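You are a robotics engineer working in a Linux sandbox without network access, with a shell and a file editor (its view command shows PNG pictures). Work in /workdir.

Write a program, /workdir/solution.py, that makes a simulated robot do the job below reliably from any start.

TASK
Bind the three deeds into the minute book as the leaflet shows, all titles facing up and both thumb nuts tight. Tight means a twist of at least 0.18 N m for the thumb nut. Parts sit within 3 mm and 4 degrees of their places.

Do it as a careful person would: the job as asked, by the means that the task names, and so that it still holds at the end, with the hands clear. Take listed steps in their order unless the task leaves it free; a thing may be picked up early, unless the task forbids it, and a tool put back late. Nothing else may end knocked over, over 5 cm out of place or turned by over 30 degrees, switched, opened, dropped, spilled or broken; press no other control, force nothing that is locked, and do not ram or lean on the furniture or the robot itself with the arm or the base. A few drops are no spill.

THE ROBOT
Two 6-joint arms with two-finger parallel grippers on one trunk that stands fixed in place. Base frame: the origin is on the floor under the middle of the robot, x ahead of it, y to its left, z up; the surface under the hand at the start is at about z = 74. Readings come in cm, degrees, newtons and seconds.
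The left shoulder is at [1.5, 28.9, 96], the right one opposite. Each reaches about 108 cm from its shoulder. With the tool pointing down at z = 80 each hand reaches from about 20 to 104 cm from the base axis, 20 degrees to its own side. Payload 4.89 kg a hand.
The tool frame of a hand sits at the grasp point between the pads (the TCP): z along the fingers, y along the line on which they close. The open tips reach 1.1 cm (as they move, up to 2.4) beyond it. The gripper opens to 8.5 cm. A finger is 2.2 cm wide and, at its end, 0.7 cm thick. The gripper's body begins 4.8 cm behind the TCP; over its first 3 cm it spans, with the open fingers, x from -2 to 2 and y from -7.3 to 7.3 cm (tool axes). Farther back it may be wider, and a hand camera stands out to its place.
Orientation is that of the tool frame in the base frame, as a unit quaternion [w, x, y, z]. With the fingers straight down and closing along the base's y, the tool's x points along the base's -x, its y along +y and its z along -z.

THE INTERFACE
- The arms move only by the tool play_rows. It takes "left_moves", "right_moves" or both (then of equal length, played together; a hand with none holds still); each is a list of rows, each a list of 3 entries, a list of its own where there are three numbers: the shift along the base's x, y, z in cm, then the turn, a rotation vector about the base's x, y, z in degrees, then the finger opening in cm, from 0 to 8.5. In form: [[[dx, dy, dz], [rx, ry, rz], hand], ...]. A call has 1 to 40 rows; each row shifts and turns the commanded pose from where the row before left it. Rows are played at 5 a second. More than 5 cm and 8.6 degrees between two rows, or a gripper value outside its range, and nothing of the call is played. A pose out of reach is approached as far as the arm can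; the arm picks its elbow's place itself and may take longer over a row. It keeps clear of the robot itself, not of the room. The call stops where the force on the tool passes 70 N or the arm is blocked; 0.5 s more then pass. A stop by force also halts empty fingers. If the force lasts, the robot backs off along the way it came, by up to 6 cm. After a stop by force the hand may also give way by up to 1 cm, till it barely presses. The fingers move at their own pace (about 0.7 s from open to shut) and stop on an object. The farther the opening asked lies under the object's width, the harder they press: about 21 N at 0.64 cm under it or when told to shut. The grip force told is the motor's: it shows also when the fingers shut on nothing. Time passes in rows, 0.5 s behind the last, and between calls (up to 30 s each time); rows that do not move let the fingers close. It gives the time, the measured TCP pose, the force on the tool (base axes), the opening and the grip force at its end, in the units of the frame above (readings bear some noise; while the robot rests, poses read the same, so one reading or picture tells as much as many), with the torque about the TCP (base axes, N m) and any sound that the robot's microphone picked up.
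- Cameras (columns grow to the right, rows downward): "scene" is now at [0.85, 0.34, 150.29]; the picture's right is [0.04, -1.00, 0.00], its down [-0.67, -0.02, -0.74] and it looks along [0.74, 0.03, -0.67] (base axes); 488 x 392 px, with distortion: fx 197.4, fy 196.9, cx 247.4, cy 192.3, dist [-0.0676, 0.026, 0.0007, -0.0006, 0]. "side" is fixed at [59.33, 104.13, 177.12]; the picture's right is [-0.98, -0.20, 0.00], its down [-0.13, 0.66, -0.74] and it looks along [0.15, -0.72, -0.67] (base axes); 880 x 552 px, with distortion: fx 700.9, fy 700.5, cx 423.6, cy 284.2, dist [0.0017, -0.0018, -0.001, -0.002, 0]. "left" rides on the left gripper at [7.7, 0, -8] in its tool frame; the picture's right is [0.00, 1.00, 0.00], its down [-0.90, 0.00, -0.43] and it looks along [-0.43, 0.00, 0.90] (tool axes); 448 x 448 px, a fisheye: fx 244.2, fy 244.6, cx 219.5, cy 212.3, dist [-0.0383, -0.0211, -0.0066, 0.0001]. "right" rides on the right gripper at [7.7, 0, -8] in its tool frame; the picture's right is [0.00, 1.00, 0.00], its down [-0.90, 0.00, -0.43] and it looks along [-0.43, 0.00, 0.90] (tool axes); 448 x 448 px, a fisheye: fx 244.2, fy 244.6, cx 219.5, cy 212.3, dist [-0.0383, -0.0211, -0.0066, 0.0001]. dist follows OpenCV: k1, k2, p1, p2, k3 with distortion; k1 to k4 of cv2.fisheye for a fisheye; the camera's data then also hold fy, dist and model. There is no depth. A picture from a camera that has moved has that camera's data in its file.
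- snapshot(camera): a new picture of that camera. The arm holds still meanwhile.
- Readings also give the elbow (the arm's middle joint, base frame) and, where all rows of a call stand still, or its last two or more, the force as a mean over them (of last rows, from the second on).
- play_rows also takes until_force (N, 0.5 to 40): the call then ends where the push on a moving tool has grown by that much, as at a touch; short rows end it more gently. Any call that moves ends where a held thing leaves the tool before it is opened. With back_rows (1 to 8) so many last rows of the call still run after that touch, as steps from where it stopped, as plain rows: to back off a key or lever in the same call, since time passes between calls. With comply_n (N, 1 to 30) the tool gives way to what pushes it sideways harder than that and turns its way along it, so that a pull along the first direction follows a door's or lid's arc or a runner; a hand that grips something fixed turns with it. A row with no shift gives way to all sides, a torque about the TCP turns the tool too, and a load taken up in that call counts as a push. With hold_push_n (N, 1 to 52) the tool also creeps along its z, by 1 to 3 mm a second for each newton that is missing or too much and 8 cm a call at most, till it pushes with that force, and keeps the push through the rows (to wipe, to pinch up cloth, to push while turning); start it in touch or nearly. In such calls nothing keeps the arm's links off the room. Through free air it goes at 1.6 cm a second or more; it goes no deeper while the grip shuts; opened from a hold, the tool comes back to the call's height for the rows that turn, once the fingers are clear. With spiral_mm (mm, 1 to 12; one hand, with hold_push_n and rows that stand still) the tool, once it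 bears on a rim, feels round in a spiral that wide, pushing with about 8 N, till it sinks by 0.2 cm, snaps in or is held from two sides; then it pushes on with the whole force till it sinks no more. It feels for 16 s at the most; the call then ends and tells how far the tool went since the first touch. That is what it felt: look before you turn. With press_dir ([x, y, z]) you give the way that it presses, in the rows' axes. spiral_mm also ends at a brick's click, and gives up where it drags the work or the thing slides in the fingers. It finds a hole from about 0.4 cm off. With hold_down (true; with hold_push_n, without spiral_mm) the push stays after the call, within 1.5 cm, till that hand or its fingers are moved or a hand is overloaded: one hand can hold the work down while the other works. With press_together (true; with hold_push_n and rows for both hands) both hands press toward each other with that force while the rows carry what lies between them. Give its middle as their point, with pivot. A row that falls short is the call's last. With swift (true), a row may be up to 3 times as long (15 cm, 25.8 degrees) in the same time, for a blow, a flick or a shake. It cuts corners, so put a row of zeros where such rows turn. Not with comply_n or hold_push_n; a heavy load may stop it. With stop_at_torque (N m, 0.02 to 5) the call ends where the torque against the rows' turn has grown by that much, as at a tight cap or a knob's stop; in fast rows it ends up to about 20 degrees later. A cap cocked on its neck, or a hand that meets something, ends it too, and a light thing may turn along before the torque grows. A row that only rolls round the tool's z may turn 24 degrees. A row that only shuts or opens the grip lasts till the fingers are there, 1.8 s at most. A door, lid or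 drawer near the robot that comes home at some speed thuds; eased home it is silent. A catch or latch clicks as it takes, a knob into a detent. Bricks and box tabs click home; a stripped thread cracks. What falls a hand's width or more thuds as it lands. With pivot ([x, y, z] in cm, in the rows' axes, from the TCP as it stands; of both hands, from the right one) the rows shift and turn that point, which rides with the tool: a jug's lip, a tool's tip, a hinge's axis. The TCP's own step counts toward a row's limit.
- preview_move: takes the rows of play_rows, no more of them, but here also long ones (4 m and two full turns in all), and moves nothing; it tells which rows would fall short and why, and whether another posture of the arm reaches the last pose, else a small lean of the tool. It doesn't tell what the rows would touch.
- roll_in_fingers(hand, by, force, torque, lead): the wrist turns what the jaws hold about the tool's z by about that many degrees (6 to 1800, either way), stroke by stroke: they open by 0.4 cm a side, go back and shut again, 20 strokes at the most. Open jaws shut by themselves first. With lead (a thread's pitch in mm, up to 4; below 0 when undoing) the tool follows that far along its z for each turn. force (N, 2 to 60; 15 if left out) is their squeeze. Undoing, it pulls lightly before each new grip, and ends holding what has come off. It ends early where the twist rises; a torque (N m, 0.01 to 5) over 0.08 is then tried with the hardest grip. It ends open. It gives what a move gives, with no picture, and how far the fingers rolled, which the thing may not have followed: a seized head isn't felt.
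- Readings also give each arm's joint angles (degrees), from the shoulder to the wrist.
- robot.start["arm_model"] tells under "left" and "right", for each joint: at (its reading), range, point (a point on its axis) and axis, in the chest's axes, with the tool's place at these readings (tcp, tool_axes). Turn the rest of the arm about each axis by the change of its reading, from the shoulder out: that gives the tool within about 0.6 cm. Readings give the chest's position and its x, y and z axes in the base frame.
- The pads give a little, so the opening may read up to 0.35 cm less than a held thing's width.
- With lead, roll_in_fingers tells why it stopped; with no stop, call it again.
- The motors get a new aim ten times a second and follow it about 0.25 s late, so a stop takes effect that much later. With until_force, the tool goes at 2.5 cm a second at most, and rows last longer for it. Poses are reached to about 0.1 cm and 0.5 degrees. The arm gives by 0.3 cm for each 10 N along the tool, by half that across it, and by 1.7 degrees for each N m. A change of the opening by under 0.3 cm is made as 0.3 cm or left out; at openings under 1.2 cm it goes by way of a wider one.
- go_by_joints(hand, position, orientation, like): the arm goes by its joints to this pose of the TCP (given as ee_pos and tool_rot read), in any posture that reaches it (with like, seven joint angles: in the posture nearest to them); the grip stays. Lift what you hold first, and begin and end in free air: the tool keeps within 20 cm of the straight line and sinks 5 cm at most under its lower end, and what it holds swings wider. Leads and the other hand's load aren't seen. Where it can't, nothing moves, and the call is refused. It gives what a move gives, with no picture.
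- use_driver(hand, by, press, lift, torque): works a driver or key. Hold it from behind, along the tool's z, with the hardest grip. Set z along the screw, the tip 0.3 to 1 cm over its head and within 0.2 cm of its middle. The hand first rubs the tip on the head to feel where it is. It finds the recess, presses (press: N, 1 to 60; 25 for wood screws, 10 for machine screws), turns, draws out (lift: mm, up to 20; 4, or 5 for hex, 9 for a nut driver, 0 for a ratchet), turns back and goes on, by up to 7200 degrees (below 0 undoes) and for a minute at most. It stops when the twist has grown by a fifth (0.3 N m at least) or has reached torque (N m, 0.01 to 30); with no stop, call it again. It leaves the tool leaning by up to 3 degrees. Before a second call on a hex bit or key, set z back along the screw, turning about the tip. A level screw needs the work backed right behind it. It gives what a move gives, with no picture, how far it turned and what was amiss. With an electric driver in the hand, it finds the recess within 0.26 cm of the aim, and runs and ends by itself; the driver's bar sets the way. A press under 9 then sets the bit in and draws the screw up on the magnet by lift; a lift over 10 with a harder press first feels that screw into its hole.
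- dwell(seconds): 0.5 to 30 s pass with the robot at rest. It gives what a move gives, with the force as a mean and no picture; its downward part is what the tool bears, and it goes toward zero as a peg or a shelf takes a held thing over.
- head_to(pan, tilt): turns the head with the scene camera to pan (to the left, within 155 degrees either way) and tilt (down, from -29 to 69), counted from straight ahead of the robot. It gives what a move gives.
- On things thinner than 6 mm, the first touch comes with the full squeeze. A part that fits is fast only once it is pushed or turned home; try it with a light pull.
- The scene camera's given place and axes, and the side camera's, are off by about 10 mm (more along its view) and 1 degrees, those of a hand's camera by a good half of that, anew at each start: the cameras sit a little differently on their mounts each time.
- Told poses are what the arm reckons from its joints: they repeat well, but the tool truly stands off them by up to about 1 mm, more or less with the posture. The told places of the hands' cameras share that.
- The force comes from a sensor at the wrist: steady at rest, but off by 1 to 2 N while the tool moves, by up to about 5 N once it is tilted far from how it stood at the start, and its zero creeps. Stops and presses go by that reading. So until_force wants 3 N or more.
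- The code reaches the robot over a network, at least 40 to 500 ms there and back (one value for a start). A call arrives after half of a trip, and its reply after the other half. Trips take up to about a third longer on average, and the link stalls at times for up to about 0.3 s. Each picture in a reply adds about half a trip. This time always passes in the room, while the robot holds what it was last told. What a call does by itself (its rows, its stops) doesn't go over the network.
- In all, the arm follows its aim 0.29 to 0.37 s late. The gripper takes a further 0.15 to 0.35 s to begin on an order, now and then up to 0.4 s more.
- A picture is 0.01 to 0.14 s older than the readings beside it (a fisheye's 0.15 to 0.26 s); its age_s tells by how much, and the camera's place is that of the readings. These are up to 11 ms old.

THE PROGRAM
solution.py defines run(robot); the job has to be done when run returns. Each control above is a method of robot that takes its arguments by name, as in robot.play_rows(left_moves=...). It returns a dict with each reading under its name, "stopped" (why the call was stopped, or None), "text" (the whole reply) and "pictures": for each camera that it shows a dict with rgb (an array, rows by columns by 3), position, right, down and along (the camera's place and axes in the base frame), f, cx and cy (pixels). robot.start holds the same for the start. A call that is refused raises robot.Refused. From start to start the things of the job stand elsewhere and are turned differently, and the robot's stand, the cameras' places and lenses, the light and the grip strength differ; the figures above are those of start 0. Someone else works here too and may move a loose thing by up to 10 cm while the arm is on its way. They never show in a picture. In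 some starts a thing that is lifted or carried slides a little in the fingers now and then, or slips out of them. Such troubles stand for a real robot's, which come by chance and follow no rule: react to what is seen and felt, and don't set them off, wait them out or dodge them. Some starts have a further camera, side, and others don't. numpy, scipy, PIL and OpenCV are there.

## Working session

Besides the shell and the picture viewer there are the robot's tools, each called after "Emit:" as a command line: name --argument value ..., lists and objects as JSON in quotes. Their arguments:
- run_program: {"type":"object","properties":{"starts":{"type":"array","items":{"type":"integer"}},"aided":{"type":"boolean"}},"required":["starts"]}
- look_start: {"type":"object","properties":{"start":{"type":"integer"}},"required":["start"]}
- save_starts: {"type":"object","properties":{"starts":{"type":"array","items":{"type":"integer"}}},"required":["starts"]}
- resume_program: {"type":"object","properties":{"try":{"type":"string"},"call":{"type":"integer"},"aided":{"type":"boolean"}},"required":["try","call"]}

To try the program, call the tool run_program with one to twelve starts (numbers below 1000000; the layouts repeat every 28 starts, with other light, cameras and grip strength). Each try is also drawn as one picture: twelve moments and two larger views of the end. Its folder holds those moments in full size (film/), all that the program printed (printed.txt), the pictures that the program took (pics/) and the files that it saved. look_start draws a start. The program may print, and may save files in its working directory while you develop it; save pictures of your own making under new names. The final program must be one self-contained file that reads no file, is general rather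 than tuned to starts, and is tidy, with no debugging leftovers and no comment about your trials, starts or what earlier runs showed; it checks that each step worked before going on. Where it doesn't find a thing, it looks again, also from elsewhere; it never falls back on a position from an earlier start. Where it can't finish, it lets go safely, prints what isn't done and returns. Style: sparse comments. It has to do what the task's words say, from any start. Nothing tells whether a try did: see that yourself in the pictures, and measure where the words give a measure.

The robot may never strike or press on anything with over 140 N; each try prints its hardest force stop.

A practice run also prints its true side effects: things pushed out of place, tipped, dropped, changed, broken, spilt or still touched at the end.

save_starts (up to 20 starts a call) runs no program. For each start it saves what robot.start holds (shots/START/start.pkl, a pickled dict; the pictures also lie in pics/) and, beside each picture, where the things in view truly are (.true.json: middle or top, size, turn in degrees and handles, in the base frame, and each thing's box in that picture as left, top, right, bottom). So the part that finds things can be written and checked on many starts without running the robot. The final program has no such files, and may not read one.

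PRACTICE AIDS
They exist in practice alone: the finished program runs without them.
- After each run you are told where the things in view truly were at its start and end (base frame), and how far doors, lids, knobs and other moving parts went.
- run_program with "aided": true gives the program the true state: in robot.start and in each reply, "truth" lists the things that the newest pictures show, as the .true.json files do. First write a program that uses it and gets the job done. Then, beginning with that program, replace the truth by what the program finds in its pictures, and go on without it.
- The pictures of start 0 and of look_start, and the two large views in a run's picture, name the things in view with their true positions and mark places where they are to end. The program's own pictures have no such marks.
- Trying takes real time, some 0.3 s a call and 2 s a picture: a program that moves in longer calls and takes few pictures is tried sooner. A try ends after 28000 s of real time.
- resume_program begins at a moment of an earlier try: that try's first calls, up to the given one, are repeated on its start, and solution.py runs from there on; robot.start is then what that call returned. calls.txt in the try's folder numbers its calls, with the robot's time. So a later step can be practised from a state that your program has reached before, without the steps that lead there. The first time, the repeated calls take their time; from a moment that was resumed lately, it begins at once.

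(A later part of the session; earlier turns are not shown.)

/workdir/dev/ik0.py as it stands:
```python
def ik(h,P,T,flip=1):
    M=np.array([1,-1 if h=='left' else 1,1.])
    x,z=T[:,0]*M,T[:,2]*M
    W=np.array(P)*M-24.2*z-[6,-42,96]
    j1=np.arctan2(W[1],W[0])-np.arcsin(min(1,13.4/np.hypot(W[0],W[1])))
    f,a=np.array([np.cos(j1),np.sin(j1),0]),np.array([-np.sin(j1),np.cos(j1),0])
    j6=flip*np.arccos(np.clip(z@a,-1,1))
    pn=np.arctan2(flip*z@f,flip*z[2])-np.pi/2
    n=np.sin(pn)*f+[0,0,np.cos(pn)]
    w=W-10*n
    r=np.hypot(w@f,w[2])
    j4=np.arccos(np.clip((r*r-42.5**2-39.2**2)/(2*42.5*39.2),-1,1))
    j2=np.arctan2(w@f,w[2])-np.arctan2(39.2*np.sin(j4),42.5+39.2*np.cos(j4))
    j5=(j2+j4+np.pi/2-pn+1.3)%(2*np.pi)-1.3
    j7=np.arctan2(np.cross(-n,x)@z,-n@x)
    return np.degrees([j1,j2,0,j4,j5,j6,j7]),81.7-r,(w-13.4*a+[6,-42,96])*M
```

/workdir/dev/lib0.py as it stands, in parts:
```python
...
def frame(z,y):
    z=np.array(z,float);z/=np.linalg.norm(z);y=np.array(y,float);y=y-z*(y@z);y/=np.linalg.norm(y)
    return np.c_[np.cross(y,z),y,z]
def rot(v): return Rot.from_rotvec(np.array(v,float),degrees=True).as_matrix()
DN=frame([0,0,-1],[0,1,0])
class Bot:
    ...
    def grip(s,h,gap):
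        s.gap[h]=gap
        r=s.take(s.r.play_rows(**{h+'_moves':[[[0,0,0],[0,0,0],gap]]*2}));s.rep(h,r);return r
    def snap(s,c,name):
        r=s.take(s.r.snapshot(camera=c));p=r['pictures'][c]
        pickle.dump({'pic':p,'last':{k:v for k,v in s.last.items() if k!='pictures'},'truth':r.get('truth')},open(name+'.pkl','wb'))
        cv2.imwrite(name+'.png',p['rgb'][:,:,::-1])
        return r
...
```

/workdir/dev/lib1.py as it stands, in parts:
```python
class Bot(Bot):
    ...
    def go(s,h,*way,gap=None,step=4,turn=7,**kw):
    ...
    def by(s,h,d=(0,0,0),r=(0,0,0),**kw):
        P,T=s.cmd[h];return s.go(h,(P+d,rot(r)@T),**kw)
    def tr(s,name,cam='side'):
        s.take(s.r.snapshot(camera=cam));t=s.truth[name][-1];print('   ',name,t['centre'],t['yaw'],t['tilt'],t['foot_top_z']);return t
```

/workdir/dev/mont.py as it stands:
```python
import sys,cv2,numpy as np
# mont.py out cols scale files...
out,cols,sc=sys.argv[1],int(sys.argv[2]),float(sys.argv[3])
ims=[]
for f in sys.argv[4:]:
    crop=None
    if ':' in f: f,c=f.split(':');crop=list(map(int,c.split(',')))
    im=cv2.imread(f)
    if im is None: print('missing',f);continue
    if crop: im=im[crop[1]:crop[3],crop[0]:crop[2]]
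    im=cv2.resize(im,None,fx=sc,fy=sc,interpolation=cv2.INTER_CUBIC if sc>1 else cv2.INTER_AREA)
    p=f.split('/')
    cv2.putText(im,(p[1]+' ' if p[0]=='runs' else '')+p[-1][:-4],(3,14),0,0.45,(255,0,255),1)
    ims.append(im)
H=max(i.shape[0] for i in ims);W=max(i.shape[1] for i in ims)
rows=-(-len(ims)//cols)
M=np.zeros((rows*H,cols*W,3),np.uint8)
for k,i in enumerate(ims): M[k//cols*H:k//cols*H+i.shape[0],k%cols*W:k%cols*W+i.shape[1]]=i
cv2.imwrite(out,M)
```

```bash
cd /workdir; cat >> dev/lib1.py <<'EOF'
np.set_printoptions(precision=3,suppress=True,linewidth=200)
def cross_way(h):
    s=1 if h=='right' else -1;way=[]
    for ph in np.arange(0,113,7.):
        T=rot([s*ph,0,0])@DN
        way.append((np.array([50,-28.6*s,102+44*max(np.cos(np.radians(ph)),.25)])+24.2*T[:,2],T))
    return way
def fetch(b,h,c,yaw,top,al):
    Td=rot([0,0,yaw])@rot([0,-al,0])@DN;u=rot([0,0,yaw])[:,0]
    G=np.array([c[0],c[1],top])+1.0*Td[:,2]
    b.go(h,(G+[0,0,8]-3*u,Td),gap=3);b.go(h,(G,Td),step=2);b.grip(h,0)
    way=[]
    for dz in(3,7,12,17,22,26):
        k=0
        while ik(h,G+[0,0,dz]-k*u,Td)[1]<1.0: k+=.5
        way.append((G+[0,0,dz]-k*u,Td))
    b.go(h,*way,*cross_way(h),step=4,turn=7.5)
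    return G,Td
EOF
cat > dev/e4.py <<'EOF'
def run(robot):
    b=Bot(robot)
    c=np.array([79.47,28.61,79.4]);B=rot([0,0,.8])
    b.go('left',([55,50,112],DN))
    al=-8
    fetch(b,'right',[75.4,-2.9],-5,96,al);b.tr('yellow punched deed')
    Tp=B@rot([0,4,0])@rot([0,0,-al])@frame([1,0,0],[0,0,1])
    P=c+B@[9.3,0,5.0]-B@rot([0,4,0])@[18.8,0,0]
    b.go('right',(P+[-3,0,20],Tp),(P+[-3,0,3],Tp),step=3,turn=6);b.tr('yellow punched deed')
    T=rot([0,-40,0])@rot([0,0,165])@DN
    b.go('left',([70,40,108],rot([0,0,90])@DN),([76,29,104],rot([0,0,165])@DN),([87,29,93],T));b.snap('left','a1')
    b.go('right',(P,Tp),step=1);b.snap('left','a2');b.snap('right','b2');b.snap('side','s2')
    for d,r in [((0,0,0),(0,0,0))]*3+[((.03,0,0),(0,0,0))]*4+[((-.03,0,0),(0,0,0))]*4+[((0,.03,0),(0,0,0))]*4+[((0,-.03,0),(0,0,0))]*4+[((0,0,0),(0,0,.1))]*4+[((0,0,0),(0,0,-.1))]*4+[((0,0,.5),(0,0,0)),((0,0,-.5),(0,0,0))]*2:
        b.by('right',d,r);p=robot.snapshot(camera='right')['pictures']['right']
        T=np.c_[p['right'],p['down'],p['along']]
        if not b.n: T0=T;b.n=1
        print('     cam',d,r,p['position'],Rot.from_matrix(T@T0.T).as_rotvec(degrees=True).round(2))
    b.snap('left','a3')
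EOF
cat dev/lib0.py dev/ik0.py dev/lib1.py dev/e4.py > solution.py
```

```text
(no output)
```

Emit:
run_program --starts '[2]' --aided true

```text
start 2: the program ran to its end; ended at 65 s after 77 calls; force stops 0; side effects: mb yellow is still touched; picture: runs/009_start2/film.png
truly, at the start (base frame, cm): yellow punched deed middle [75.4, -2.9, 85.5], turned -5.0 degrees; green punched deed middle [81.1, 58.4, 85.5], turned 177.0 degrees; blue punched deed middle [76.2, 6.1, 85.5], turned -5.0 degrees; red book cover middle [81.5, 67.4, 86.0], turned 177.0 degrees; clamp bar middle [63.9, 30.1, 74.5], turned -86.0 degrees; thumb nut middle [73.7, 48.6, 74.8], turned -57.0 degrees; thumb nut middle [58.2, 20.3, 74.8], turned -66.0 degrees; deed holder middle [75.8, 1.6, 77.0], turned -95.0 degrees; back board middle [79.5, 28.6, 81.2], turned -89.0 degrees
truly, at the end (base frame, cm): yellow punched deed middle [79.7, 29.0, 85.0], turned -87.0 degrees; green punched deed middle [81.1, 58.4, 85.5], turned 177.0 degrees; blue punched deed middle [76.2, 6.1, 85.5], turned -5.0 degrees; red book cover middle [81.5, 67.4, 86.0], turned 177.0 degrees; clamp bar middle [63.9, 30.1, 74.5], turned -86.0 degrees; thumb nut middle [73.7, 48.6, 74.8], turned -57.0 degrees; thumb nut middle [58.2, 20.3, 74.8], turned -66.0 degrees; back board middle [79.5, 28.6, 81.2], turned -89.0 degrees; leaflet middle [113.3, 34.9, 87.3], turned -95.0 degrees; deed holder middle [75.8, 1.6, 77.0], turned -95.0 degrees; deed holder middle [81.3, 62.9, 77.0], turned -93.0 degrees
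7 34.96 86.4 ] [-0.    0.   -0.02]
t=54.1 r [70.01 28.53 85.71] dP [-0.01  0.05 -0.  ] dR [-0.27 -0.29  0.15] F [1.4, 0.6, -0.6] M [-0.01, 0.68, -0.02] g 0.6 38.5 q [49.0, 71.3, 0.0, 37.0, 13.5, -129.7, -86.6] 
     cam (0, 0, 0) (0, 0, 0.1) [60.92 34.85 86.27] [-0.3  -0.18  0.51]
t=55.2 r [70.01 28.52 85.7 ] dP [-0.01  0.04 -0.01] dR [-0.27 -0.29  0.05] F [1.4, 0.7, -0.3] M [-0.02, 0.72, -0.01] g 0.6 39.7 q [49.0, 71.4, 0.0, 37.0, 13.5, -129.7, -86.5] 
     cam (0, 0, 0) (0, 0, 0.1) [60.92 34.85 86.25] [-0.3  -0.17  0.5 ]
t=56.4 r [70.01 28.52 85.7 ] dP [-0.01  0.04 -0.01] dR [-0.27 -0.29  0.15] F [1.4, 0.8, -0.1] M [-0.03, 0.76, -0.03] g 0.6 38.9 q [49.0, 71.4, 0.0, 37.0, 13.5, -129.7, -86.5] 
     cam (0, 0, 0) (0, 0, -0.1) [60.92 34.85 86.26] [-0.3  -0.17  0.5 ]
t=57.5 r [70.01 28.53 85.7 ] dP [-0.01  0.05 -0.01] dR [-0.27 -0.29  0.25] F [1.5, 0.9, -0.6] M [-0.01, 0.69, -0.05] g 0.6 39.5 q [49.0, 71.4, 0.0, 37.0, 13.5, -129.7, -86.5] 
     cam (0, 0, 0) (0, 0, -0.1) [60.92 34.85 86.26] [-0.3  -0.17  0.5 ]
t=58.6 r [69.94 28.58 85.71] dP [-0.08  0.1  -0.  ] dR [ 0.   -0.32 -0.17] F [1.9, 0.7, -0.7] M [-0.02, 0.67, 0.0] g 0.6 38.5 q [49.2, 71.7, 0.0, 36.2, 13.0, -130.3, -86.3] 
     cam (0, 0, 0) (0, 0, -0.1) [60.91 34.96 86.32] [-0.15 -0.17  0.01]
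t=59.8 r [69.95 28.57 85.73] dP [-0.07  0.09  0.02] dR [ 0.   -0.32 -0.07] F [2.2, 0.4, -0.7] M [0.0, 0.68, 0.04] g 0.6 39.2 q [49.2, 71.7, 0.0, 36.2, 13.0, -130.3, -86.3] 
     cam (0, 0, 0) (0, 0, -0.1) [60.92 34.95 86.32] [-0.15 -0.17  0.01]
t=60.9 r [69.92 28.54 86.17] dP [-0.1   0.06 -0.04] dR [ 0.   -0.32 -0.07] F [2.1, 0.5, -0.9] M [0.01, 0.65, 0.01] g 0.6 39.0 q [49.2, 71.3, 0.0, 36.3, 12.7, -130.3, -86.3] 
     cam (0, 0, 0.5) (0, 0, 0) [60.93 34.94 86.79] [-0.16 -0.16  0.  ]
t=62.0 r [69.92 28.53 85.69] dP [-0.1   0.05 -0.02] dR [ 0.   -0.32 -0.07] F [1.9, 1.0, -0.3] M [-0.01, 0.74, -0.03] g 0.6 38.9 q [49.2, 71.6, 0.0, 36.4, 13.2, -130.3, -86.3] 
     cam (0, 0, -0.5) (0, 0, 0) [60.92 34.94 86.3 ] [-0.14 -0.18 -0.  ]
t=63.2 r [69.98 28.5  86.23] dP [-0.04  0.02  0.02] dR [ 0.   -0.32 -0.07] F [1.7, 0.6, -1.0] M [0.0, 0.63, -0.02] g 0.6 39.5 q [49.1, 71.3, 0.0, 36.3, 12.7, -130.3, -86.3] 
     cam (0, 0, 0.5) (0, 0, 0) [60.97 34.91 86.82] [-0.15 -0.16 -0.01]
t=64.3 r [69.92 28.59 85.74] dP [-0.1   0.11  0.03] dR [ 0.   -0.32 -0.07] F [1.7, 1.4, 0.2] M [-0.03, 0.8, -0.11] g 0.6 39.9 q [49.2, 71.7, 0.0, 36.2, 13.0, -130.3, -86.3] 
     cam (0, 0, -0.5) (0, 0, 0) [60.9  34.99 86.34] [-0.17 -0.17 -0.  ]
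```

```bash
cd /workdir; R=$(ls -d runs/* | tail -1); head -16 $R/printed.txt; tail -n +17 $R/printed.txt | cut -c1-130; python3 dev/mont.py w/a.png 2 1.8 $R/a1.png $R/a2.png $R/b2.png $R/s2.png:230,50,678,498
```

```text
t=1.8 l [ 54.99  50.04 111.91] dP [-0.01  0.04 -0.09] dR [-0.23  0.   -0.11] F [0.0, 0.3, 0.3] M [-0.02, -0.02, 0.0] g 8.53 0.0 q [-25.0, -1.8, 0.0, 95.2, 93.3, 89.9, -25.1] 
t=3.8 r [ 72.26  -2.54 103.  ] dP [-0.01  0.09 -0.01] dR [-0.11  0.04  0.07] F [-0.5, 0.2, -0.2] M [-0.03, -0.1, 0.0] g 3.05 0.1 q [19.7, 44.3, 0.0, 43.1, 80.0, 86.8, 24.6] 
t=5.5 r [75.29 -2.82 94.99] dP [ 0.03  0.07 -0.02] dR [-0.01  0.03 -0.05] F [-0.3, 0.6, 0.4] M [-0.1, -0.07, 0.02] g 3.05 0.0 q [18.8, 49.5, 0.0, 45.4, 87.6, 86.8, 23.7] 
t=7.3 r [75.29 -2.83 94.98] dP [ 0.03  0.06 -0.03] dR [-0.12  0.04 -0.05] F [-0.43, 0.56, 0.42] M [-0.11, -0.26, -0.03] g 0.6 39.3 q [18.8, 49.5, 0.0, 45.4, 87.6, 86.8, 23.7] 
t=14.9 r [ 50.04  -6.1  122.1 ] dP [0.04 0.06 0.03] dR [-0.24 -0.06 -0.09] F [1.8, 3.2, -2.4] M [-0.11, -0.02, 0.28] g 0.6 38.7 q [0.0, 5.4, 0.0, 124.6, 129.9, -21.7, -0.2] 
    yellow punched deed [51.3, 3.1, 125.6] -6.0 21 [121.0, 130.2]
t=20.1 r [67.   28.55 88.7 ] dP [-0.02  0.07 -0.01] dR [ 0.16 -0.14 -0.14] F [1.7, 0.7, -0.7] M [-0.02, 0.69, 0.0] g 0.6 39.2 q [50.9, 66.7, 0.0, 41.9, 13.5, -132.0, -85.8] 
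    yellow punched deed [76.8, 29.0, 87.9] -87.0 4 [86.8, 89.1]
t=27.0 l [86.99 29.01 93.09] dP [-0.01  0.01  0.09] dR [0.03 0.12 0.09] F [-0.6, -0.6, 0.7] M [0.05, 0.07, 0.07] g 8.53 0.2 q [-0.3, 38.8, 0.0, 88.7, 167.3, 90.0, 164.8] 
t=28.9 r [69.91 28.57 85.71] dP [-0.11  0.09 -0.  ] dR [ 0.15 -0.03 -0.03] F [1.5, 0.7, -0.5] M [-0.01, 0.71, -0.02] g 0.6 39.7 q [49.2, 71.8, 0.0, 36.0, 12.7, -130.3, -86.0] 
t=30.4 r [69.91 28.57 85.73] dP [-0.11  0.09  0.02] dR [ 0.15 -0.03 -0.03] F [1.54, 0.68, -0.74] M [-0.02, 0.71, -0.03] g 0.6 39.2 q [49.2, 71.8, 0.0, 36.0, 12.7, -130.3, -86.0] 
     cam (0, 0, 0) (0, 0, 0) [60.91 35.   86.4 ] [0. 0. 0.]
t=31.5 r [69.91 28.57 85.73] dP [-0.11  0.09  0.02] dR [ 0.15 -0.03 -0.03] F [1.52, 0.66, -0.71] M [-0.02, 0.66, -0.02] g 0.6 39.0 q [49.2, 71.8, 0.0, 36.0, 12.7, -130.3, -86.0] 
     cam (0, 0, 0) (0, 0, 0) [60.91 35.   86.4 ] [0. 0. 0.]
t=32.7 r [69.91 28.57 85.73] dP [-0.11  0.09  0.02] dR [ 0.15 -0.03 -0.03] F [1.51, 0.68, -0.71] M [-0.01, 0.69, 0.0] g 0.6 39.1 q [49.2, 71.8, 0.0, 36.0, 12.7, -130.3, -86.0] 
     cam (0, 0, 0) (0, 0, 0) [60.91 35.   86.4 ] [0. 0. 0.]
t=33.8 r [69.91 28.57 85.73] dP [-0.14  0.09  0.02] dR [ 0.15 -0.03 -0.03] F [1.5, 0.6, -0.9] M [-0.01, 0.64, -0.01] g 0.6 39.3 q 
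     cam (0.03, 0, 0) (0, 0, 0) [60.91 35.   86.4 ] [-0.01  0.    0.  ]
t=34.9 r [69.99 28.57 85.75] dP [-0.09  0.09  0.04] dR [ 0.15 -0.03 -0.03] F [1.2, 0.3, -0.3] M [-0.02, 0.73, 0.05] g 0.6 39.8 q [
     cam (0.03, 0, 0) (0, 0, 0) [60.98 34.98 86.35] [-0.01 -0.   -0.02]
t=36.0 r [70.06 28.58 85.72] dP [-0.05  0.1   0.01] dR [ 0.15 -0.03 -0.03] F [1.4, 0.8, -0.7] M [-0.01, 0.66, -0.05] g 0.6 39.0 q 
     cam (0.03, 0, 0) (0, 0, 0) [61.09 34.98 86.36] [-0.    0.01 -0.01]
t=37.2 r [70.06 28.58 85.73] dP [-0.08  0.1   0.02] dR [ 0.15 -0.03 -0.03] F [1.1, 1.0, -0.7] M [-0.01, 0.67, -0.08] g 0.6 39.5 q 
     cam (0.03, 0, 0) (0, 0, 0) [61.08 34.98 86.37] [-0.    0.01 -0.01]
t=38.3 r [70.06 28.58 85.73] dP [-0.05  0.1   0.02] dR [ 0.15 -0.03 -0.03] F [1.3, 0.8, -0.8] M [0.0, 0.66, -0.05] g 0.6 39.2 q [4
     cam (-0.03, 0, 0) (0, 0, 0) [61.08 34.98 86.37] [-0.    0.01 -0.01]
t=39.5 r [70.06 28.58 85.73] dP [-0.02  0.1   0.02] dR [ 0.15 -0.03 -0.03] F [1.4, 0.8, -0.8] M [-0.01, 0.66, -0.04] g 0.6 39.1 q 
     cam (-0.03, 0, 0) (0, 0, 0) [61.09 34.98 86.37] [-0.    0.01 -0.01]
t=40.6 r [69.98 28.52 85.75] dP [-0.07  0.04  0.04] dR [ 0.15 -0.03 -0.03] F [1.8, 0.7, -0.8] M [0.01, 0.67, -0.01] g 0.6 39.5 q [
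     cam (-0.03, 0, 0) (0, 0, 0) [60.96 34.92 86.39] [ 0.02  0.01 -0.02]
t=41.7 r [69.98 28.51 85.74] dP [-0.04  0.03  0.03] dR [ 0.15 -0.03 -0.03] F [1.6, 0.8, -0.9] M [0.0, 0.66, -0.04] g 0.6 39.0 q [4
     cam (-0.03, 0, 0) (0, 0, 0) [60.96 34.92 86.38] [ 0.01  0.01 -0.02]
t=42.8 r [69.98 28.51 85.74] dP [-0.04  0.    0.03] dR [ 0.15 -0.03 -0.03] F [1.5, 0.7, -1.0] M [0.0, 0.65, -0.02] g 0.6 39.7 q [4
     cam (0, 0.03, 0) (0, 0, 0) [60.96 34.92 86.38] [ 0.02  0.01 -0.02]
t=44.0 r [69.93 28.61 85.67] dP [-0.09  0.07 -0.04] dR [ 0.15 -0.03 -0.03] F [1.7, 0.3, -0.3] M [-0.02, 0.73, 0.03] g 0.6 39.3 q [
     cam (0, 0.03, 0) (0, 0, 0) [60.92 34.99 86.29] [ 0. -0. -0.]
t=45.1 r [69.94 28.61 85.68] dP [-0.08  0.04 -0.03] dR [ 0.15 -0.03 -0.03] F [1.3, -0.1, -0.5] M [-0.01, 0.7, 0.07] g 0.6 39.3 q [
     cam (0, 0.03, 0) (0, 0, 0) [60.93 34.99 86.3 ] [ 0.01 -0.01 -0.  ]
t=46.2 r [69.97 28.7  85.7 ] dP [-0.05  0.1  -0.01] dR [ 0.15 -0.03 -0.03] F [1.7, 0.2, -0.7] M [0.0, 0.67, 0.04] g 0.6 39.3 q [49
     cam (0, 0.03, 0) (0, 0, 0) [60.96 35.09 86.38] [-0.01 -0.   -0.  ]
t=47.3 r [69.98 28.68 85.74] dP [-0.04  0.11  0.03] dR [ 0.15 -0.03 -0.03] F [1.4, 0.8, -0.7] M [-0.01, 0.67, -0.04] g 0.6 39.3 q 
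     cam (0, -0.03, 0) (0, 0, 0) [60.97 35.08 86.39] [-0.    0.   -0.01]
t=48.5 r [69.98 28.68 85.74] dP [-0.04  0.14  0.03] dR [ 0.15 -0.03 -0.03] F [1.2, 0.5, -0.6] M [-0.01, 0.68, -0.01] g 0.6 39.0 q 
     cam (0, -0.03, 0) (0, 0, 0) [60.97 35.08 86.39] [-0.    0.   -0.01]
t=49.6 r [69.98 28.61 85.71] dP [-0.04  0.1  -0.  ] dR [ 0.15 -0.03 -0.03] F [1.5, 0.8, -0.9] M [-0.01, 0.66, -0.04] g 0.6 39.0 q 
     cam (0, -0.03, 0) (0, 0, 0) [60.97 34.98 86.4 ] [ 0.01 -0.02 -0.01]
t=50.7 r [69.99 28.54 85.76] dP [-0.03  0.06  0.05] dR [ 0.15 -0.03 -0.03] F [1.4, 0.9, -1.0] M [0.0, 0.64, -0.06] g 0.6 39.0 q [4
     cam (0, -0.03, 0) (0, 0, 0) [60.98 34.96 86.4 ] [ 0.   -0.   -0.02]
t=51.8 r [69.99 28.53 85.76] dP [-0.03  0.05  0.05] dR [ 0.15 -0.03 -0.13] F [1.3, 1.0, -0.9] M [-0.02, 0.65, -0.07] g 0.6 38.8 q 
     cam (0, 0, 0) (0, 0, 0.1) [60.97 34.96 86.4 ] [-0.    0.   -0.02]
t=53.0 r [69.99 28.53 85.76] dP [-0.03  0.05  0.05] dR [ 0.15 -0.03 -0.23] F [1.7, 0.9, -0.9] M [-0.02, 0.64, -0.04] g 0.6 39.4 q 
     cam (0, 0, 0) (0, 0, 0.1) [60.97 34.96 86.4 ] [-0.    0.   -0.02]
t=54.1 r [70.01 28.53 85.71] dP [-0.01  0.05 -0.  ] dR [-0.27 -0.29  0.15] F [1.4, 0.6, -0.6] M [-0.01, 0.68, -0.02] g 0.6 38.5 q 
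     cam (0, 0, 0) (0, 0, 0.1) [60.92 34.85 86.27] [-0.3  -0.18  0.51]
t=55.2 r [70.01 28.52 85.7 ] dP [-0.01  0.04 -0.01] dR [-0.27 -0.29  0.05] F [1.4, 0.7, -0.3] M [-0.02, 0.72, -0.01] g 0.6 39.7 q 
     cam (0, 0, 0) (0, 0, 0.1) [60.92 34.85 86.25] [-0.3  -0.17  0.5 ]
t=56.4 r [70.01 28.52 85.7 ] dP [-0.01  0.04 -0.01] dR [-0.27 -0.29  0.15] F [1.4, 0.8, -0.1] M [-0.03, 0.76, -0.03] g 0.6 38.9 q 
     cam (0, 0, 0) (0, 0, -0.1) [60.92 34.85 86.26] [-0.3  -0.17  0.5 ]
t=57.5 r [70.01 28.53 85.7 ] dP [-0.01  0.05 -0.01] dR [-0.27 -0.29  0.25] F [1.5, 0.9, -0.6] M [-0.01, 0.69, -0.05] g 0.6 39.5 q 
     cam (0, 0, 0) (0, 0, -0.1) [60.92 34.85 86.26] [-0.3  -0.17  0.5 ]
t=58.6 r [69.94 28.58 85.71] dP [-0.08  0.1  -0.  ] dR [ 0.   -0.32 -0.17] F [1.9, 0.7, -0.7] M [-0.02, 0.67, 0.0] g 0.6 38.5 q [4
     cam (0, 0, 0) (0, 0, -0.1) [60.91 34.96 86.32] [-0.15 -0.17  0.01]
t=59.8 r [69.95 28.57 85.73] dP [-0.07  0.09  0.02] dR [ 0.   -0.32 -0.07] F [2.2, 0.4, -0.7] M [0.0, 0.68, 0.04] g 0.6 39.2 q [49
     cam (0, 0, 0) (0, 0, -0.1) [60.92 34.95 86.32] [-0.15 -0.17  0.01]
t=60.9 r [69.92 28.54 86.17] dP [-0.1   0.06 -0.04] dR [ 0.   -0.32 -0.07] F [2.1, 0.5, -0.9] M [0.01, 0.65, 0.01] g 0.6 39.0 q [4
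     cam (0, 0, 0.5) (0, 0, 0) [60.93 34.94 86.79] [-0.16 -0.16  0.  ]
t=62.0 r [69.92 28.53 85.69] dP [-0.1   0.05 -0.02] dR [ 0.   -0.32 -0.07] F [1.9, 1.0, -0.3] M [-0.01, 0.74, -0.03] g 0.6 38.9 q 
     cam (0, 0, -0.5) (0, 0, 0) [60.92 34.94 86.3 ] [-0.14 -0.18 -0.  ]
t=63.2 r [69.98 28.5  86.23] dP [-0.04  0.02  0.02] dR [ 0.   -0.32 -0.07] F [1.7, 0.6, -1.0] M [0.0, 0.63, -0.02] g 0.6 39.5 q [4
     cam (0, 0, 0.5) (0, 0, 0) [60.97 34.91 86.82] [-0.15 -0.16 -0.01]
t=64.3 r [69.92 28.59 85.74] dP [-0.1   0.11  0.03] dR [ 0.   -0.32 -0.07] F [1.7, 1.4, 0.2] M [-0.03, 0.8, -0.11] g 0.6 39.9 q [4
     cam (0, 0, -0.5) (0, 0, 0) [60.9  34.99 86.34] [-0.17 -0.17 -0.  ]
```

View /workdir/w/a.png

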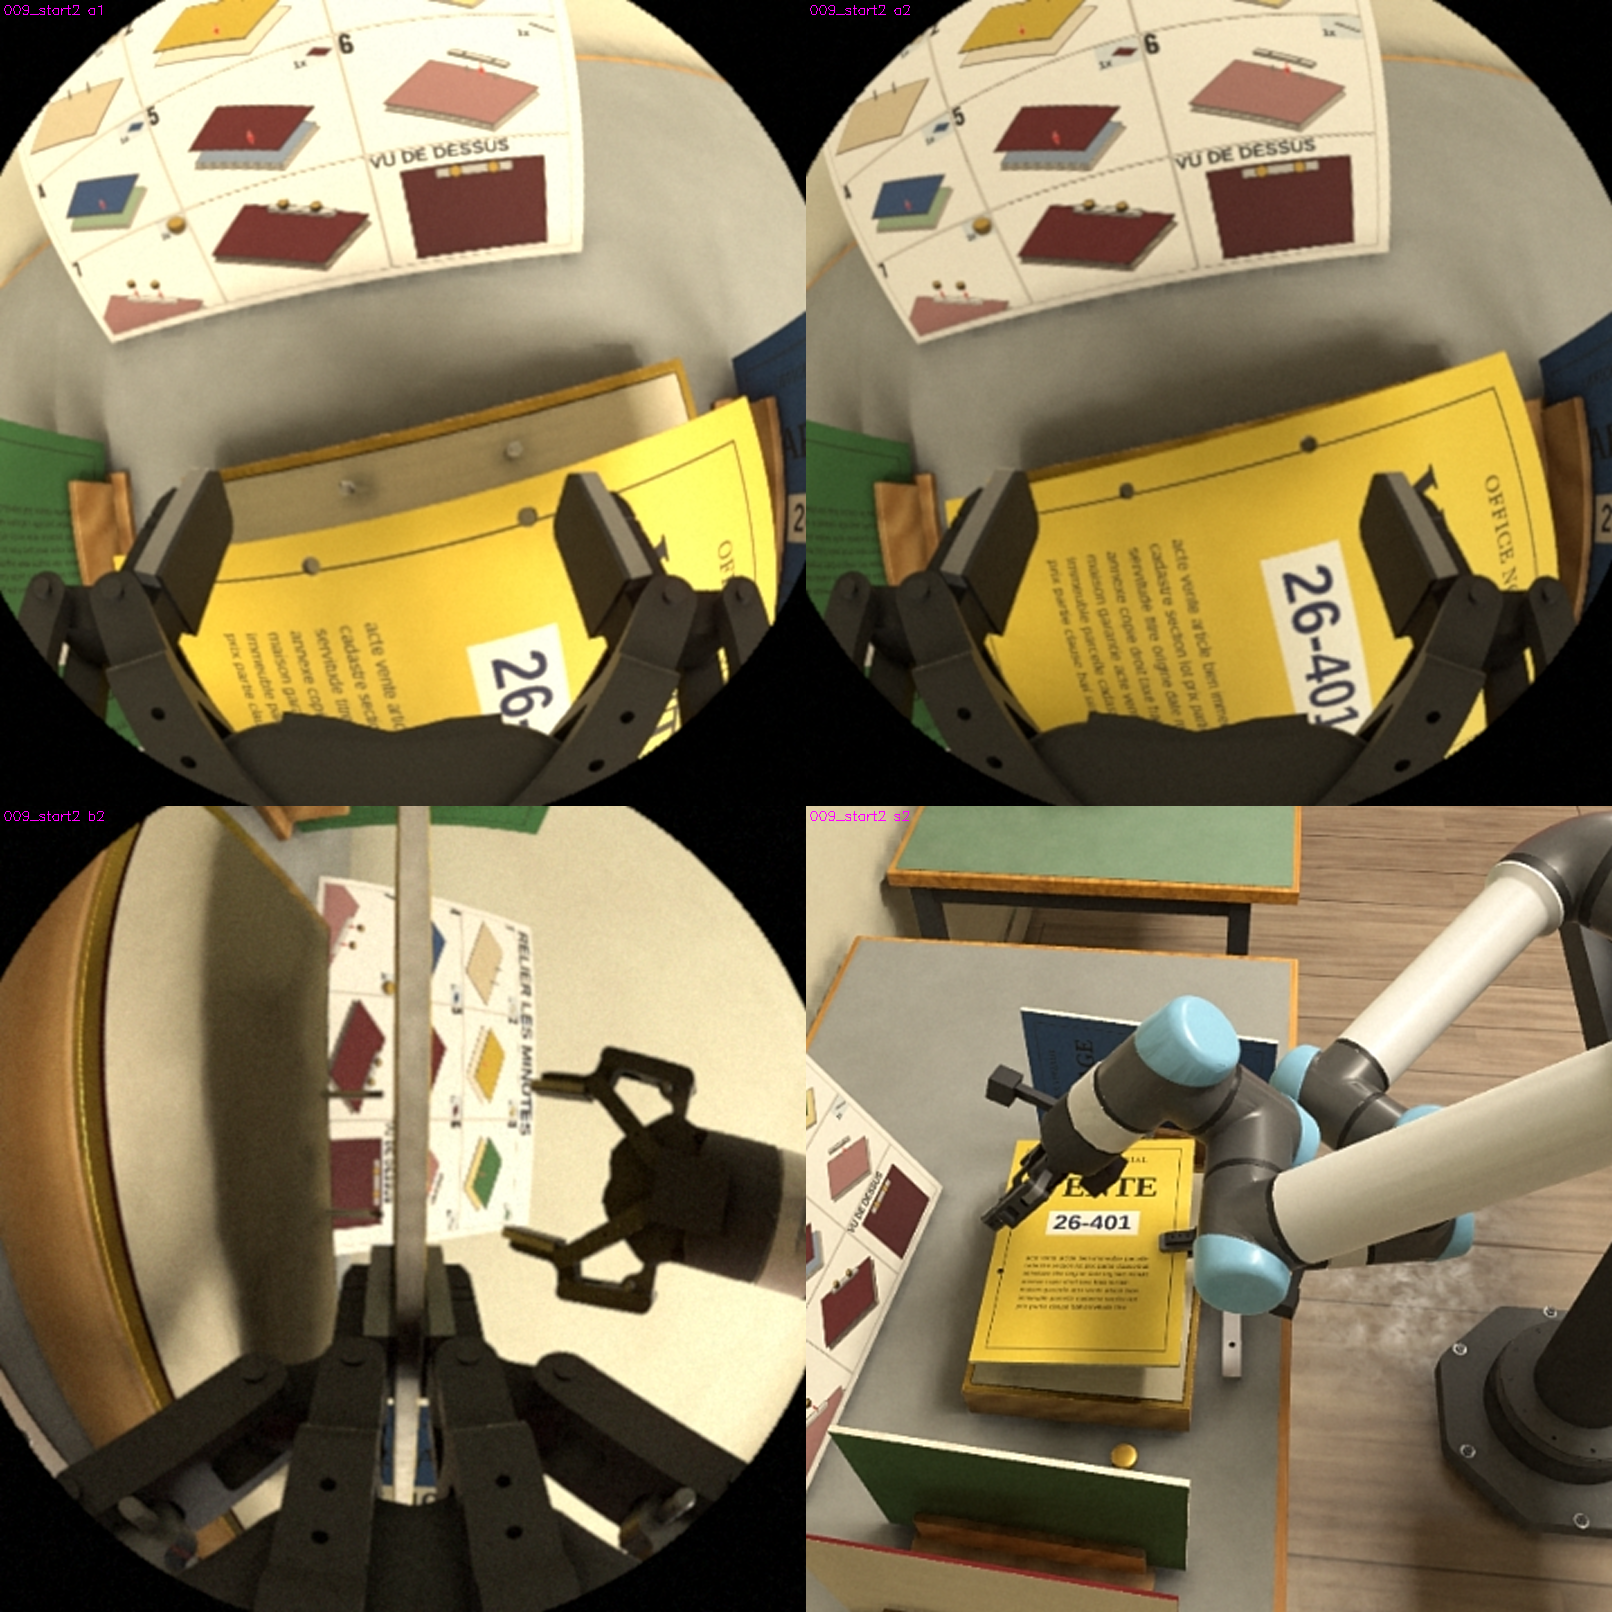

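```bash
cd /workdir && ls -la . dev runs && cat dev/lib0.py dev/ik0.py dev/lib1.py dev/e4.py
```

```text
.:
total 40
drwxr-xr-x  8 agent agent 4096 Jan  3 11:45 .
drwxr-xr-x 22 root  root  4096 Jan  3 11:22 ..
drwxr-xr-x  2 agent agent 4096 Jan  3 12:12 dev
drwxr-xr-x  2 agent agent 4096 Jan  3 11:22 pics
drwxr-xr-x  8 agent agent 4096 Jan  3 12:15 runs
drwxr-xr-x 55 agent agent 4096 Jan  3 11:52 shots
-rw-r--r--  1 agent agent 7057 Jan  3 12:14 solution.py
drwxr-xr-x  3 agent agent 4096 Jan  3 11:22 start0
drwxr-xr-x  2 agent agent 4096 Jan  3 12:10 w

dev:
total 68
drwxr-xr-x 2 agent agent 4096 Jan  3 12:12 .
drwxr-xr-x 8 agent agent 4096 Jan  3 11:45 ..
-rw-r--r-- 1 agent agent 1355 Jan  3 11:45 e1.py
-rw-r--r-- 1 agent agent 1757 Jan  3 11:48 e2.py
-rw-r--r-- 1 agent agent 1501 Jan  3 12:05 e3.py
-rw-r--r-- 1 agent agent 1157 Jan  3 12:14 e4.py
-rw-r--r-- 1 agent agent  722 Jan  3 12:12 e5.py
-rw-r--r-- 1 agent agent  752 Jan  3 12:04 ik0.py
-rw-r--r-- 1 agent agent 1899 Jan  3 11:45 kin.py
-rw-r--r-- 1 agent agent  531 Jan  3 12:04 lay.py
-rw-r--r-- 1 agent agent 2606 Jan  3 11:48 lib0.py
-rw-r--r-- 1 agent agent 2542 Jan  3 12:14 lib1.py
-rw-r--r-- 1 agent agent  817 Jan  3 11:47 mont.py
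-rw-r--r-- 1 agent agent 1296 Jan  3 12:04 t1.py
-rw-r--r-- 1 agent agent  945 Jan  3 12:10 t2.py
-rw-r--r-- 1 agent agent  265 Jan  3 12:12 t3.py
-rw-r--r-- 1 agent agent 3913 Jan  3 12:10 vis0.py

runs:
total 32
drwxr-xr-x 8 agent agent 4096 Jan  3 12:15 .
drwxr-xr-x 8 agent agent 4096 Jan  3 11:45 ..
drwxr-xr-x 4 agent agent 4096 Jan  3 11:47 003_start0
drwxr-xr-x 4 agent agent 4096 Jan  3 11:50 004_start2
drwxr-xr-x 4 agent agent 4096 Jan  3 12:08 006_start2
drwxr-xr-x 4 agent agent 4096 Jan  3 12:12 007_start2
drwxr-xr-x 4 agent agent 4096 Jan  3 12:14 008_start2
drwxr-xr-x 4 agent agent 4096 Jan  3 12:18 009_start2
import numpy as np, cv2, pickle
from scipy.spatial.transform import Rotation as Rot
def frame(z,y):
    z=np.array(z,float);z/=np.linalg.norm(z);y=np.array(y,float);y=y-z*(y@z);y/=np.linalg.norm(y)
    return np.c_[np.cross(y,z),y,z]
def rot(v): return Rot.from_rotvec(np.array(v,float),degrees=True).as_matrix()
DN=frame([0,0,-1],[0,1,0])
class Bot:
    def __init__(s,robot):
        s.r=robot;s.last=robot.start;s.truth={};s.take(robot.start)
        s.gap={h:min(8.5,robot.start[h+'_finger_gap']) for h in('left','right')}
        for h in s.gap:
            if robot.start[h+'_grip_force']>5: s.gap[h]=0
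        s.n=0
    def take(s,r):
        if 'left_ee_pos' in r: s.last=r
        for t in r.get('truth',[]) or []:
            s.truth.setdefault(t['name'],[]).append(t)
        return r
    def pose(s,h):
        q=s.last[h+'_tool_rot']
        return np.array(s.last[h+'_ee_pos']),Rot.from_quat([*q[1:],q[0]]).as_matrix()
    def rows(s,h,way,gap,step=4,turn=7):
        P,T=s.pose(h);out=[]
        for P1,T1 in way:
            P1=np.array(P1,float);rv=Rot.from_matrix(T1@T.T).as_rotvec(degrees=True)
            n=max(1,int(np.ceil(max(np.linalg.norm(P1-P)/step,np.linalg.norm(rv)/turn))))
            out+=[[((P1-P)/n).tolist(),(rv/n).tolist(),gap]]*n
            P,T=P1,T1
        return out
    def go(s,h,*way,gap=None,step=4,turn=7,**kw):
        if gap is not None: s.gap[h]=gap
        rows=s.rows(h,way,s.gap[h],step,turn)
        for i in range(0,len(rows),40):
            r=s.take(s.r.play_rows(**{h+'_moves':rows[i:i+40]},**kw))
            if r['stopped']: break
        s.rep(h,r)
        return r
    def rep(s,h,r):
        P,T=s.pose(h)
        print('t=%.1f'%r['time'],h,P,'z',T[:,2].round(3),'F',r[h+'_contact_force'],'M',r[h+'_torque'],'gap',r[h+'_finger_gap'],r[h+'_grip_force'],r['stopped'],list(r['pictures']))
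    def grip(s,h,gap):
        s.gap[h]=gap
        r=s.take(s.r.play_rows(**{h+'_moves':[[[0,0,0],[0,0,0],gap]]*2}));s.rep(h,r);return r
    def snap(s,c,name):
        r=s.take(s.r.snapshot(camera=c));p=r['pictures'][c]
        pickle.dump({'pic':p,'last':{k:v for k,v in s.last.items() if k!='pictures'},'truth':r.get('truth')},open(name+'.pkl','wb'))
        cv2.imwrite(name+'.png',p['rgb'][:,:,::-1])
        return r
CAM=np.array([7.7,0,-8.]);CAX=np.array([[0,1,0],[-.9026,0,-.4305],[-.4305,0,.9026]]).T
def campose(eye,target,down):
    z=np.array(target,float)-eye;z/=np.linalg.norm(z);y=np.array(down,float);y=y-z*(y@z);y/=np.linalg.norm(y)
    T=np.c_[np.cross(y,z),y,z]@CAX.T
    T=Rot.from_matrix(T).as_matrix()
    return np.array(eye)-T@CAM,T
def ik(h,P,T,flip=1):
    M=np.array([1,-1 if h=='left' else 1,1.])
    x,z=T[:,0]*M,T[:,2]*M
    W=np.array(P)*M-24.2*z-[6,-42,96]
    j1=np.arctan2(W[1],W[0])-np.arcsin(min(1,13.4/np.hypot(W[0],W[1])))
    f,a=np.array([np.cos(j1),np.sin(j1),0]),np.array([-np.sin(j1),np.cos(j1),0])
    j6=flip*np.arccos(np.clip(z@a,-1,1))
    pn=np.arctan2(flip*z@f,flip*z[2])-np.pi/2
    n=np.sin(pn)*f+[0,0,np.cos(pn)]
    w=W-10*n
    r=np.hypot(w@f,w[2])
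    j4=np.arccos(np.clip((r*r-42.5**2-39.2**2)/(2*42.5*39.2),-1,1))
    j2=np.arctan2(w@f,w[2])-np.arctan2(39.2*np.sin(j4),42.5+39.2*np.cos(j4))
    j5=(j2+j4+np.pi/2-pn+1.3)%(2*np.pi)-1.3
    j7=np.arctan2(np.cross(-n,x)@z,-n@x)
    return np.degrees([j1,j2,0,j4,j5,j6,j7]),81.7-r,(w-13.4*a+[6,-42,96])*M
class Bot(Bot):
    def __init__(s,robot):
        super().__init__(robot);s.cmd={h:s.pose(h) for h in('left','right')}
    def go(s,h,*way,gap=None,step=4,turn=7,**kw):
        if gap is not None: s.gap[h]=gap
        P,T=s.cmd[h];rows=[];poses=[(P,T)]
        for P1,T1 in way:
            P1=np.array(P1,float);rv=Rot.from_matrix(T1@T.T).as_rotvec(degrees=True)
            n=max(1,int(np.ceil(max(np.linalg.norm(P1-P)/step,np.linalg.norm(rv)/turn))))
            rows+=[[((P1-P)/n).tolist(),(rv/n).tolist(),s.gap[h]]]*n
            poses+=[(P+(P1-P)*k/n,rot(rv*k/n)@T) for k in range(1,n+1)]
            P,T=P1,T1
        for i in range(0,len(rows),40):
            r=s.take(s.r.play_rows(**{h+'_moves':rows[i:i+40]},**kw))
            bad=r['stopped'] or 'out of reach' in r['text']
            if bad: print('   !',[l for l in r['text'].split('\n') if 'reach' in l or 'stopped' in l]);break
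        s.cmd[h]=s.pose(h) if bad else (P,T)
        s.rep(h,r)
        return r
    def rep(s,h,r):
        P,T=s.pose(h);C=s.cmd[h]
        print('t=%.1f'%r['time'],h[0],P,'dP',(P-C[0]).round(2),'dR',Rot.from_matrix(T@C[1].T).as_rotvec(degrees=True).round(2),'F',r.get(h+'_mean force',r[h+'_contact_force']),'M',r[h+'_torque'],'g',r[h+'_finger_gap'],r[h+'_grip_force'],'q',r[h+'_joint angles'],r.get('sound',''))
    def joints(s,h,P,T,flip):
        q=Rot.from_matrix(T).as_quat()
        r=s.take(s.r.go_by_joints(hand=h,position=list(map(float,P)),orientation=[q[3],*q[:3]],like=ik(h,P,T,flip)[0].tolist()))
        s.cmd[h]=(np.array(P,float),T);s.rep(h,r);return r
    def by(s,h,d=(0,0,0),r=(0,0,0),**kw):
        P,T=s.cmd[h];return s.go(h,(P+d,rot(r)@T),**kw)
    def tr(s,name,cam='side'):
        s.take(s.r.snapshot(camera=cam));t=s.truth[name][-1];print('   ',name,t['centre'],t['yaw'],t['tilt'],t['foot_top_z']);return t
np.set_printoptions(precision=3,suppress=True,linewidth=200)
def cross_way(h):
    s=1 if h=='right' else -1;way=[]
    for ph in np.arange(0,113,7.):
        T=rot([s*ph,0,0])@DN
        way.append((np.array([50,-28.6*s,102+44*max(np.cos(np.radians(ph)),.25)])+24.2*T[:,2],T))
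    return way
def fetch(b,h,c,yaw,top,al):
    Td=rot([0,0,yaw])@rot([0,-al,0])@DN;u=rot([0,0,yaw])[:,0]
    G=np.array([c[0],c[1],top])+1.0*Td[:,2]
    b.go(h,(G+[0,0,8]-3*u,Td),gap=3);b.go(h,(G,Td),step=2);b.grip(h,0)
    way=[]
    for dz in(3,7,12,17,22,26):
        k=0
        while ik(h,G+[0,0,dz]-k*u,Td)[1]<1.0: k+=.5
        way.append((G+[0,0,dz]-k*u,Td))
    b.go(h,*way,*cross_way(h),step=4,turn=7.5)
    return G,Td
def run(robot):
    b=Bot(robot)
    c=np.array([79.47,28.61,79.4]);B=rot([0,0,.8])
    b.go('left',([55,50,112],DN))
    al=-8
    fetch(b,'right',[75.4,-2.9],-5,96,al);b.tr('yellow punched deed')
    Tp=B@rot([0,4,0])@rot([0,0,-al])@frame([1,0,0],[0,0,1])
    P=c+B@[9.3,0,5.0]-B@rot([0,4,0])@[18.8,0,0]
    b.go('right',(P+[-3,0,20],Tp),(P+[-3,0,3],Tp),step=3,turn=6);b.tr('yellow punched deed')
    T=rot([0,-40,0])@rot([0,0,165])@DN
    b.go('left',([70,40,108],rot([0,0,90])@DN),([76,29,104],rot([0,0,165])@DN),([87,29,93],T));b.snap('left','a1')
    b.go('right',(P,Tp),step=1);b.snap('left','a2');b.snap('right','b2');b.snap('side','s2')
    for d,r in [((0,0,0),(0,0,0))]*3+[((.03,0,0),(0,0,0))]*4+[((-.03,0,0),(0,0,0))]*4+[((0,.03,0),(0,0,0))]*4+[((0,-.03,0),(0,0,0))]*4+[((0,0,0),(0,0,.1))]*4+[((0,0,0),(0,0,-.1))]*4+[((0,0,.5),(0,0,0)),((0,0,-.5),(0,0,0))]*2:
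        b.by('right',d,r);p=robot.snapshot(camera='right')['pictures']['right']
        T=np.c_[p['right'],p['down'],p['along']]
        if not b.n: T0=T;b.n=1
        print('     cam',d,r,p['position'],Rot.from_matrix(T@T0.T).as_rotvec(degrees=True).round(2))
    b.snap('left','a3')
```

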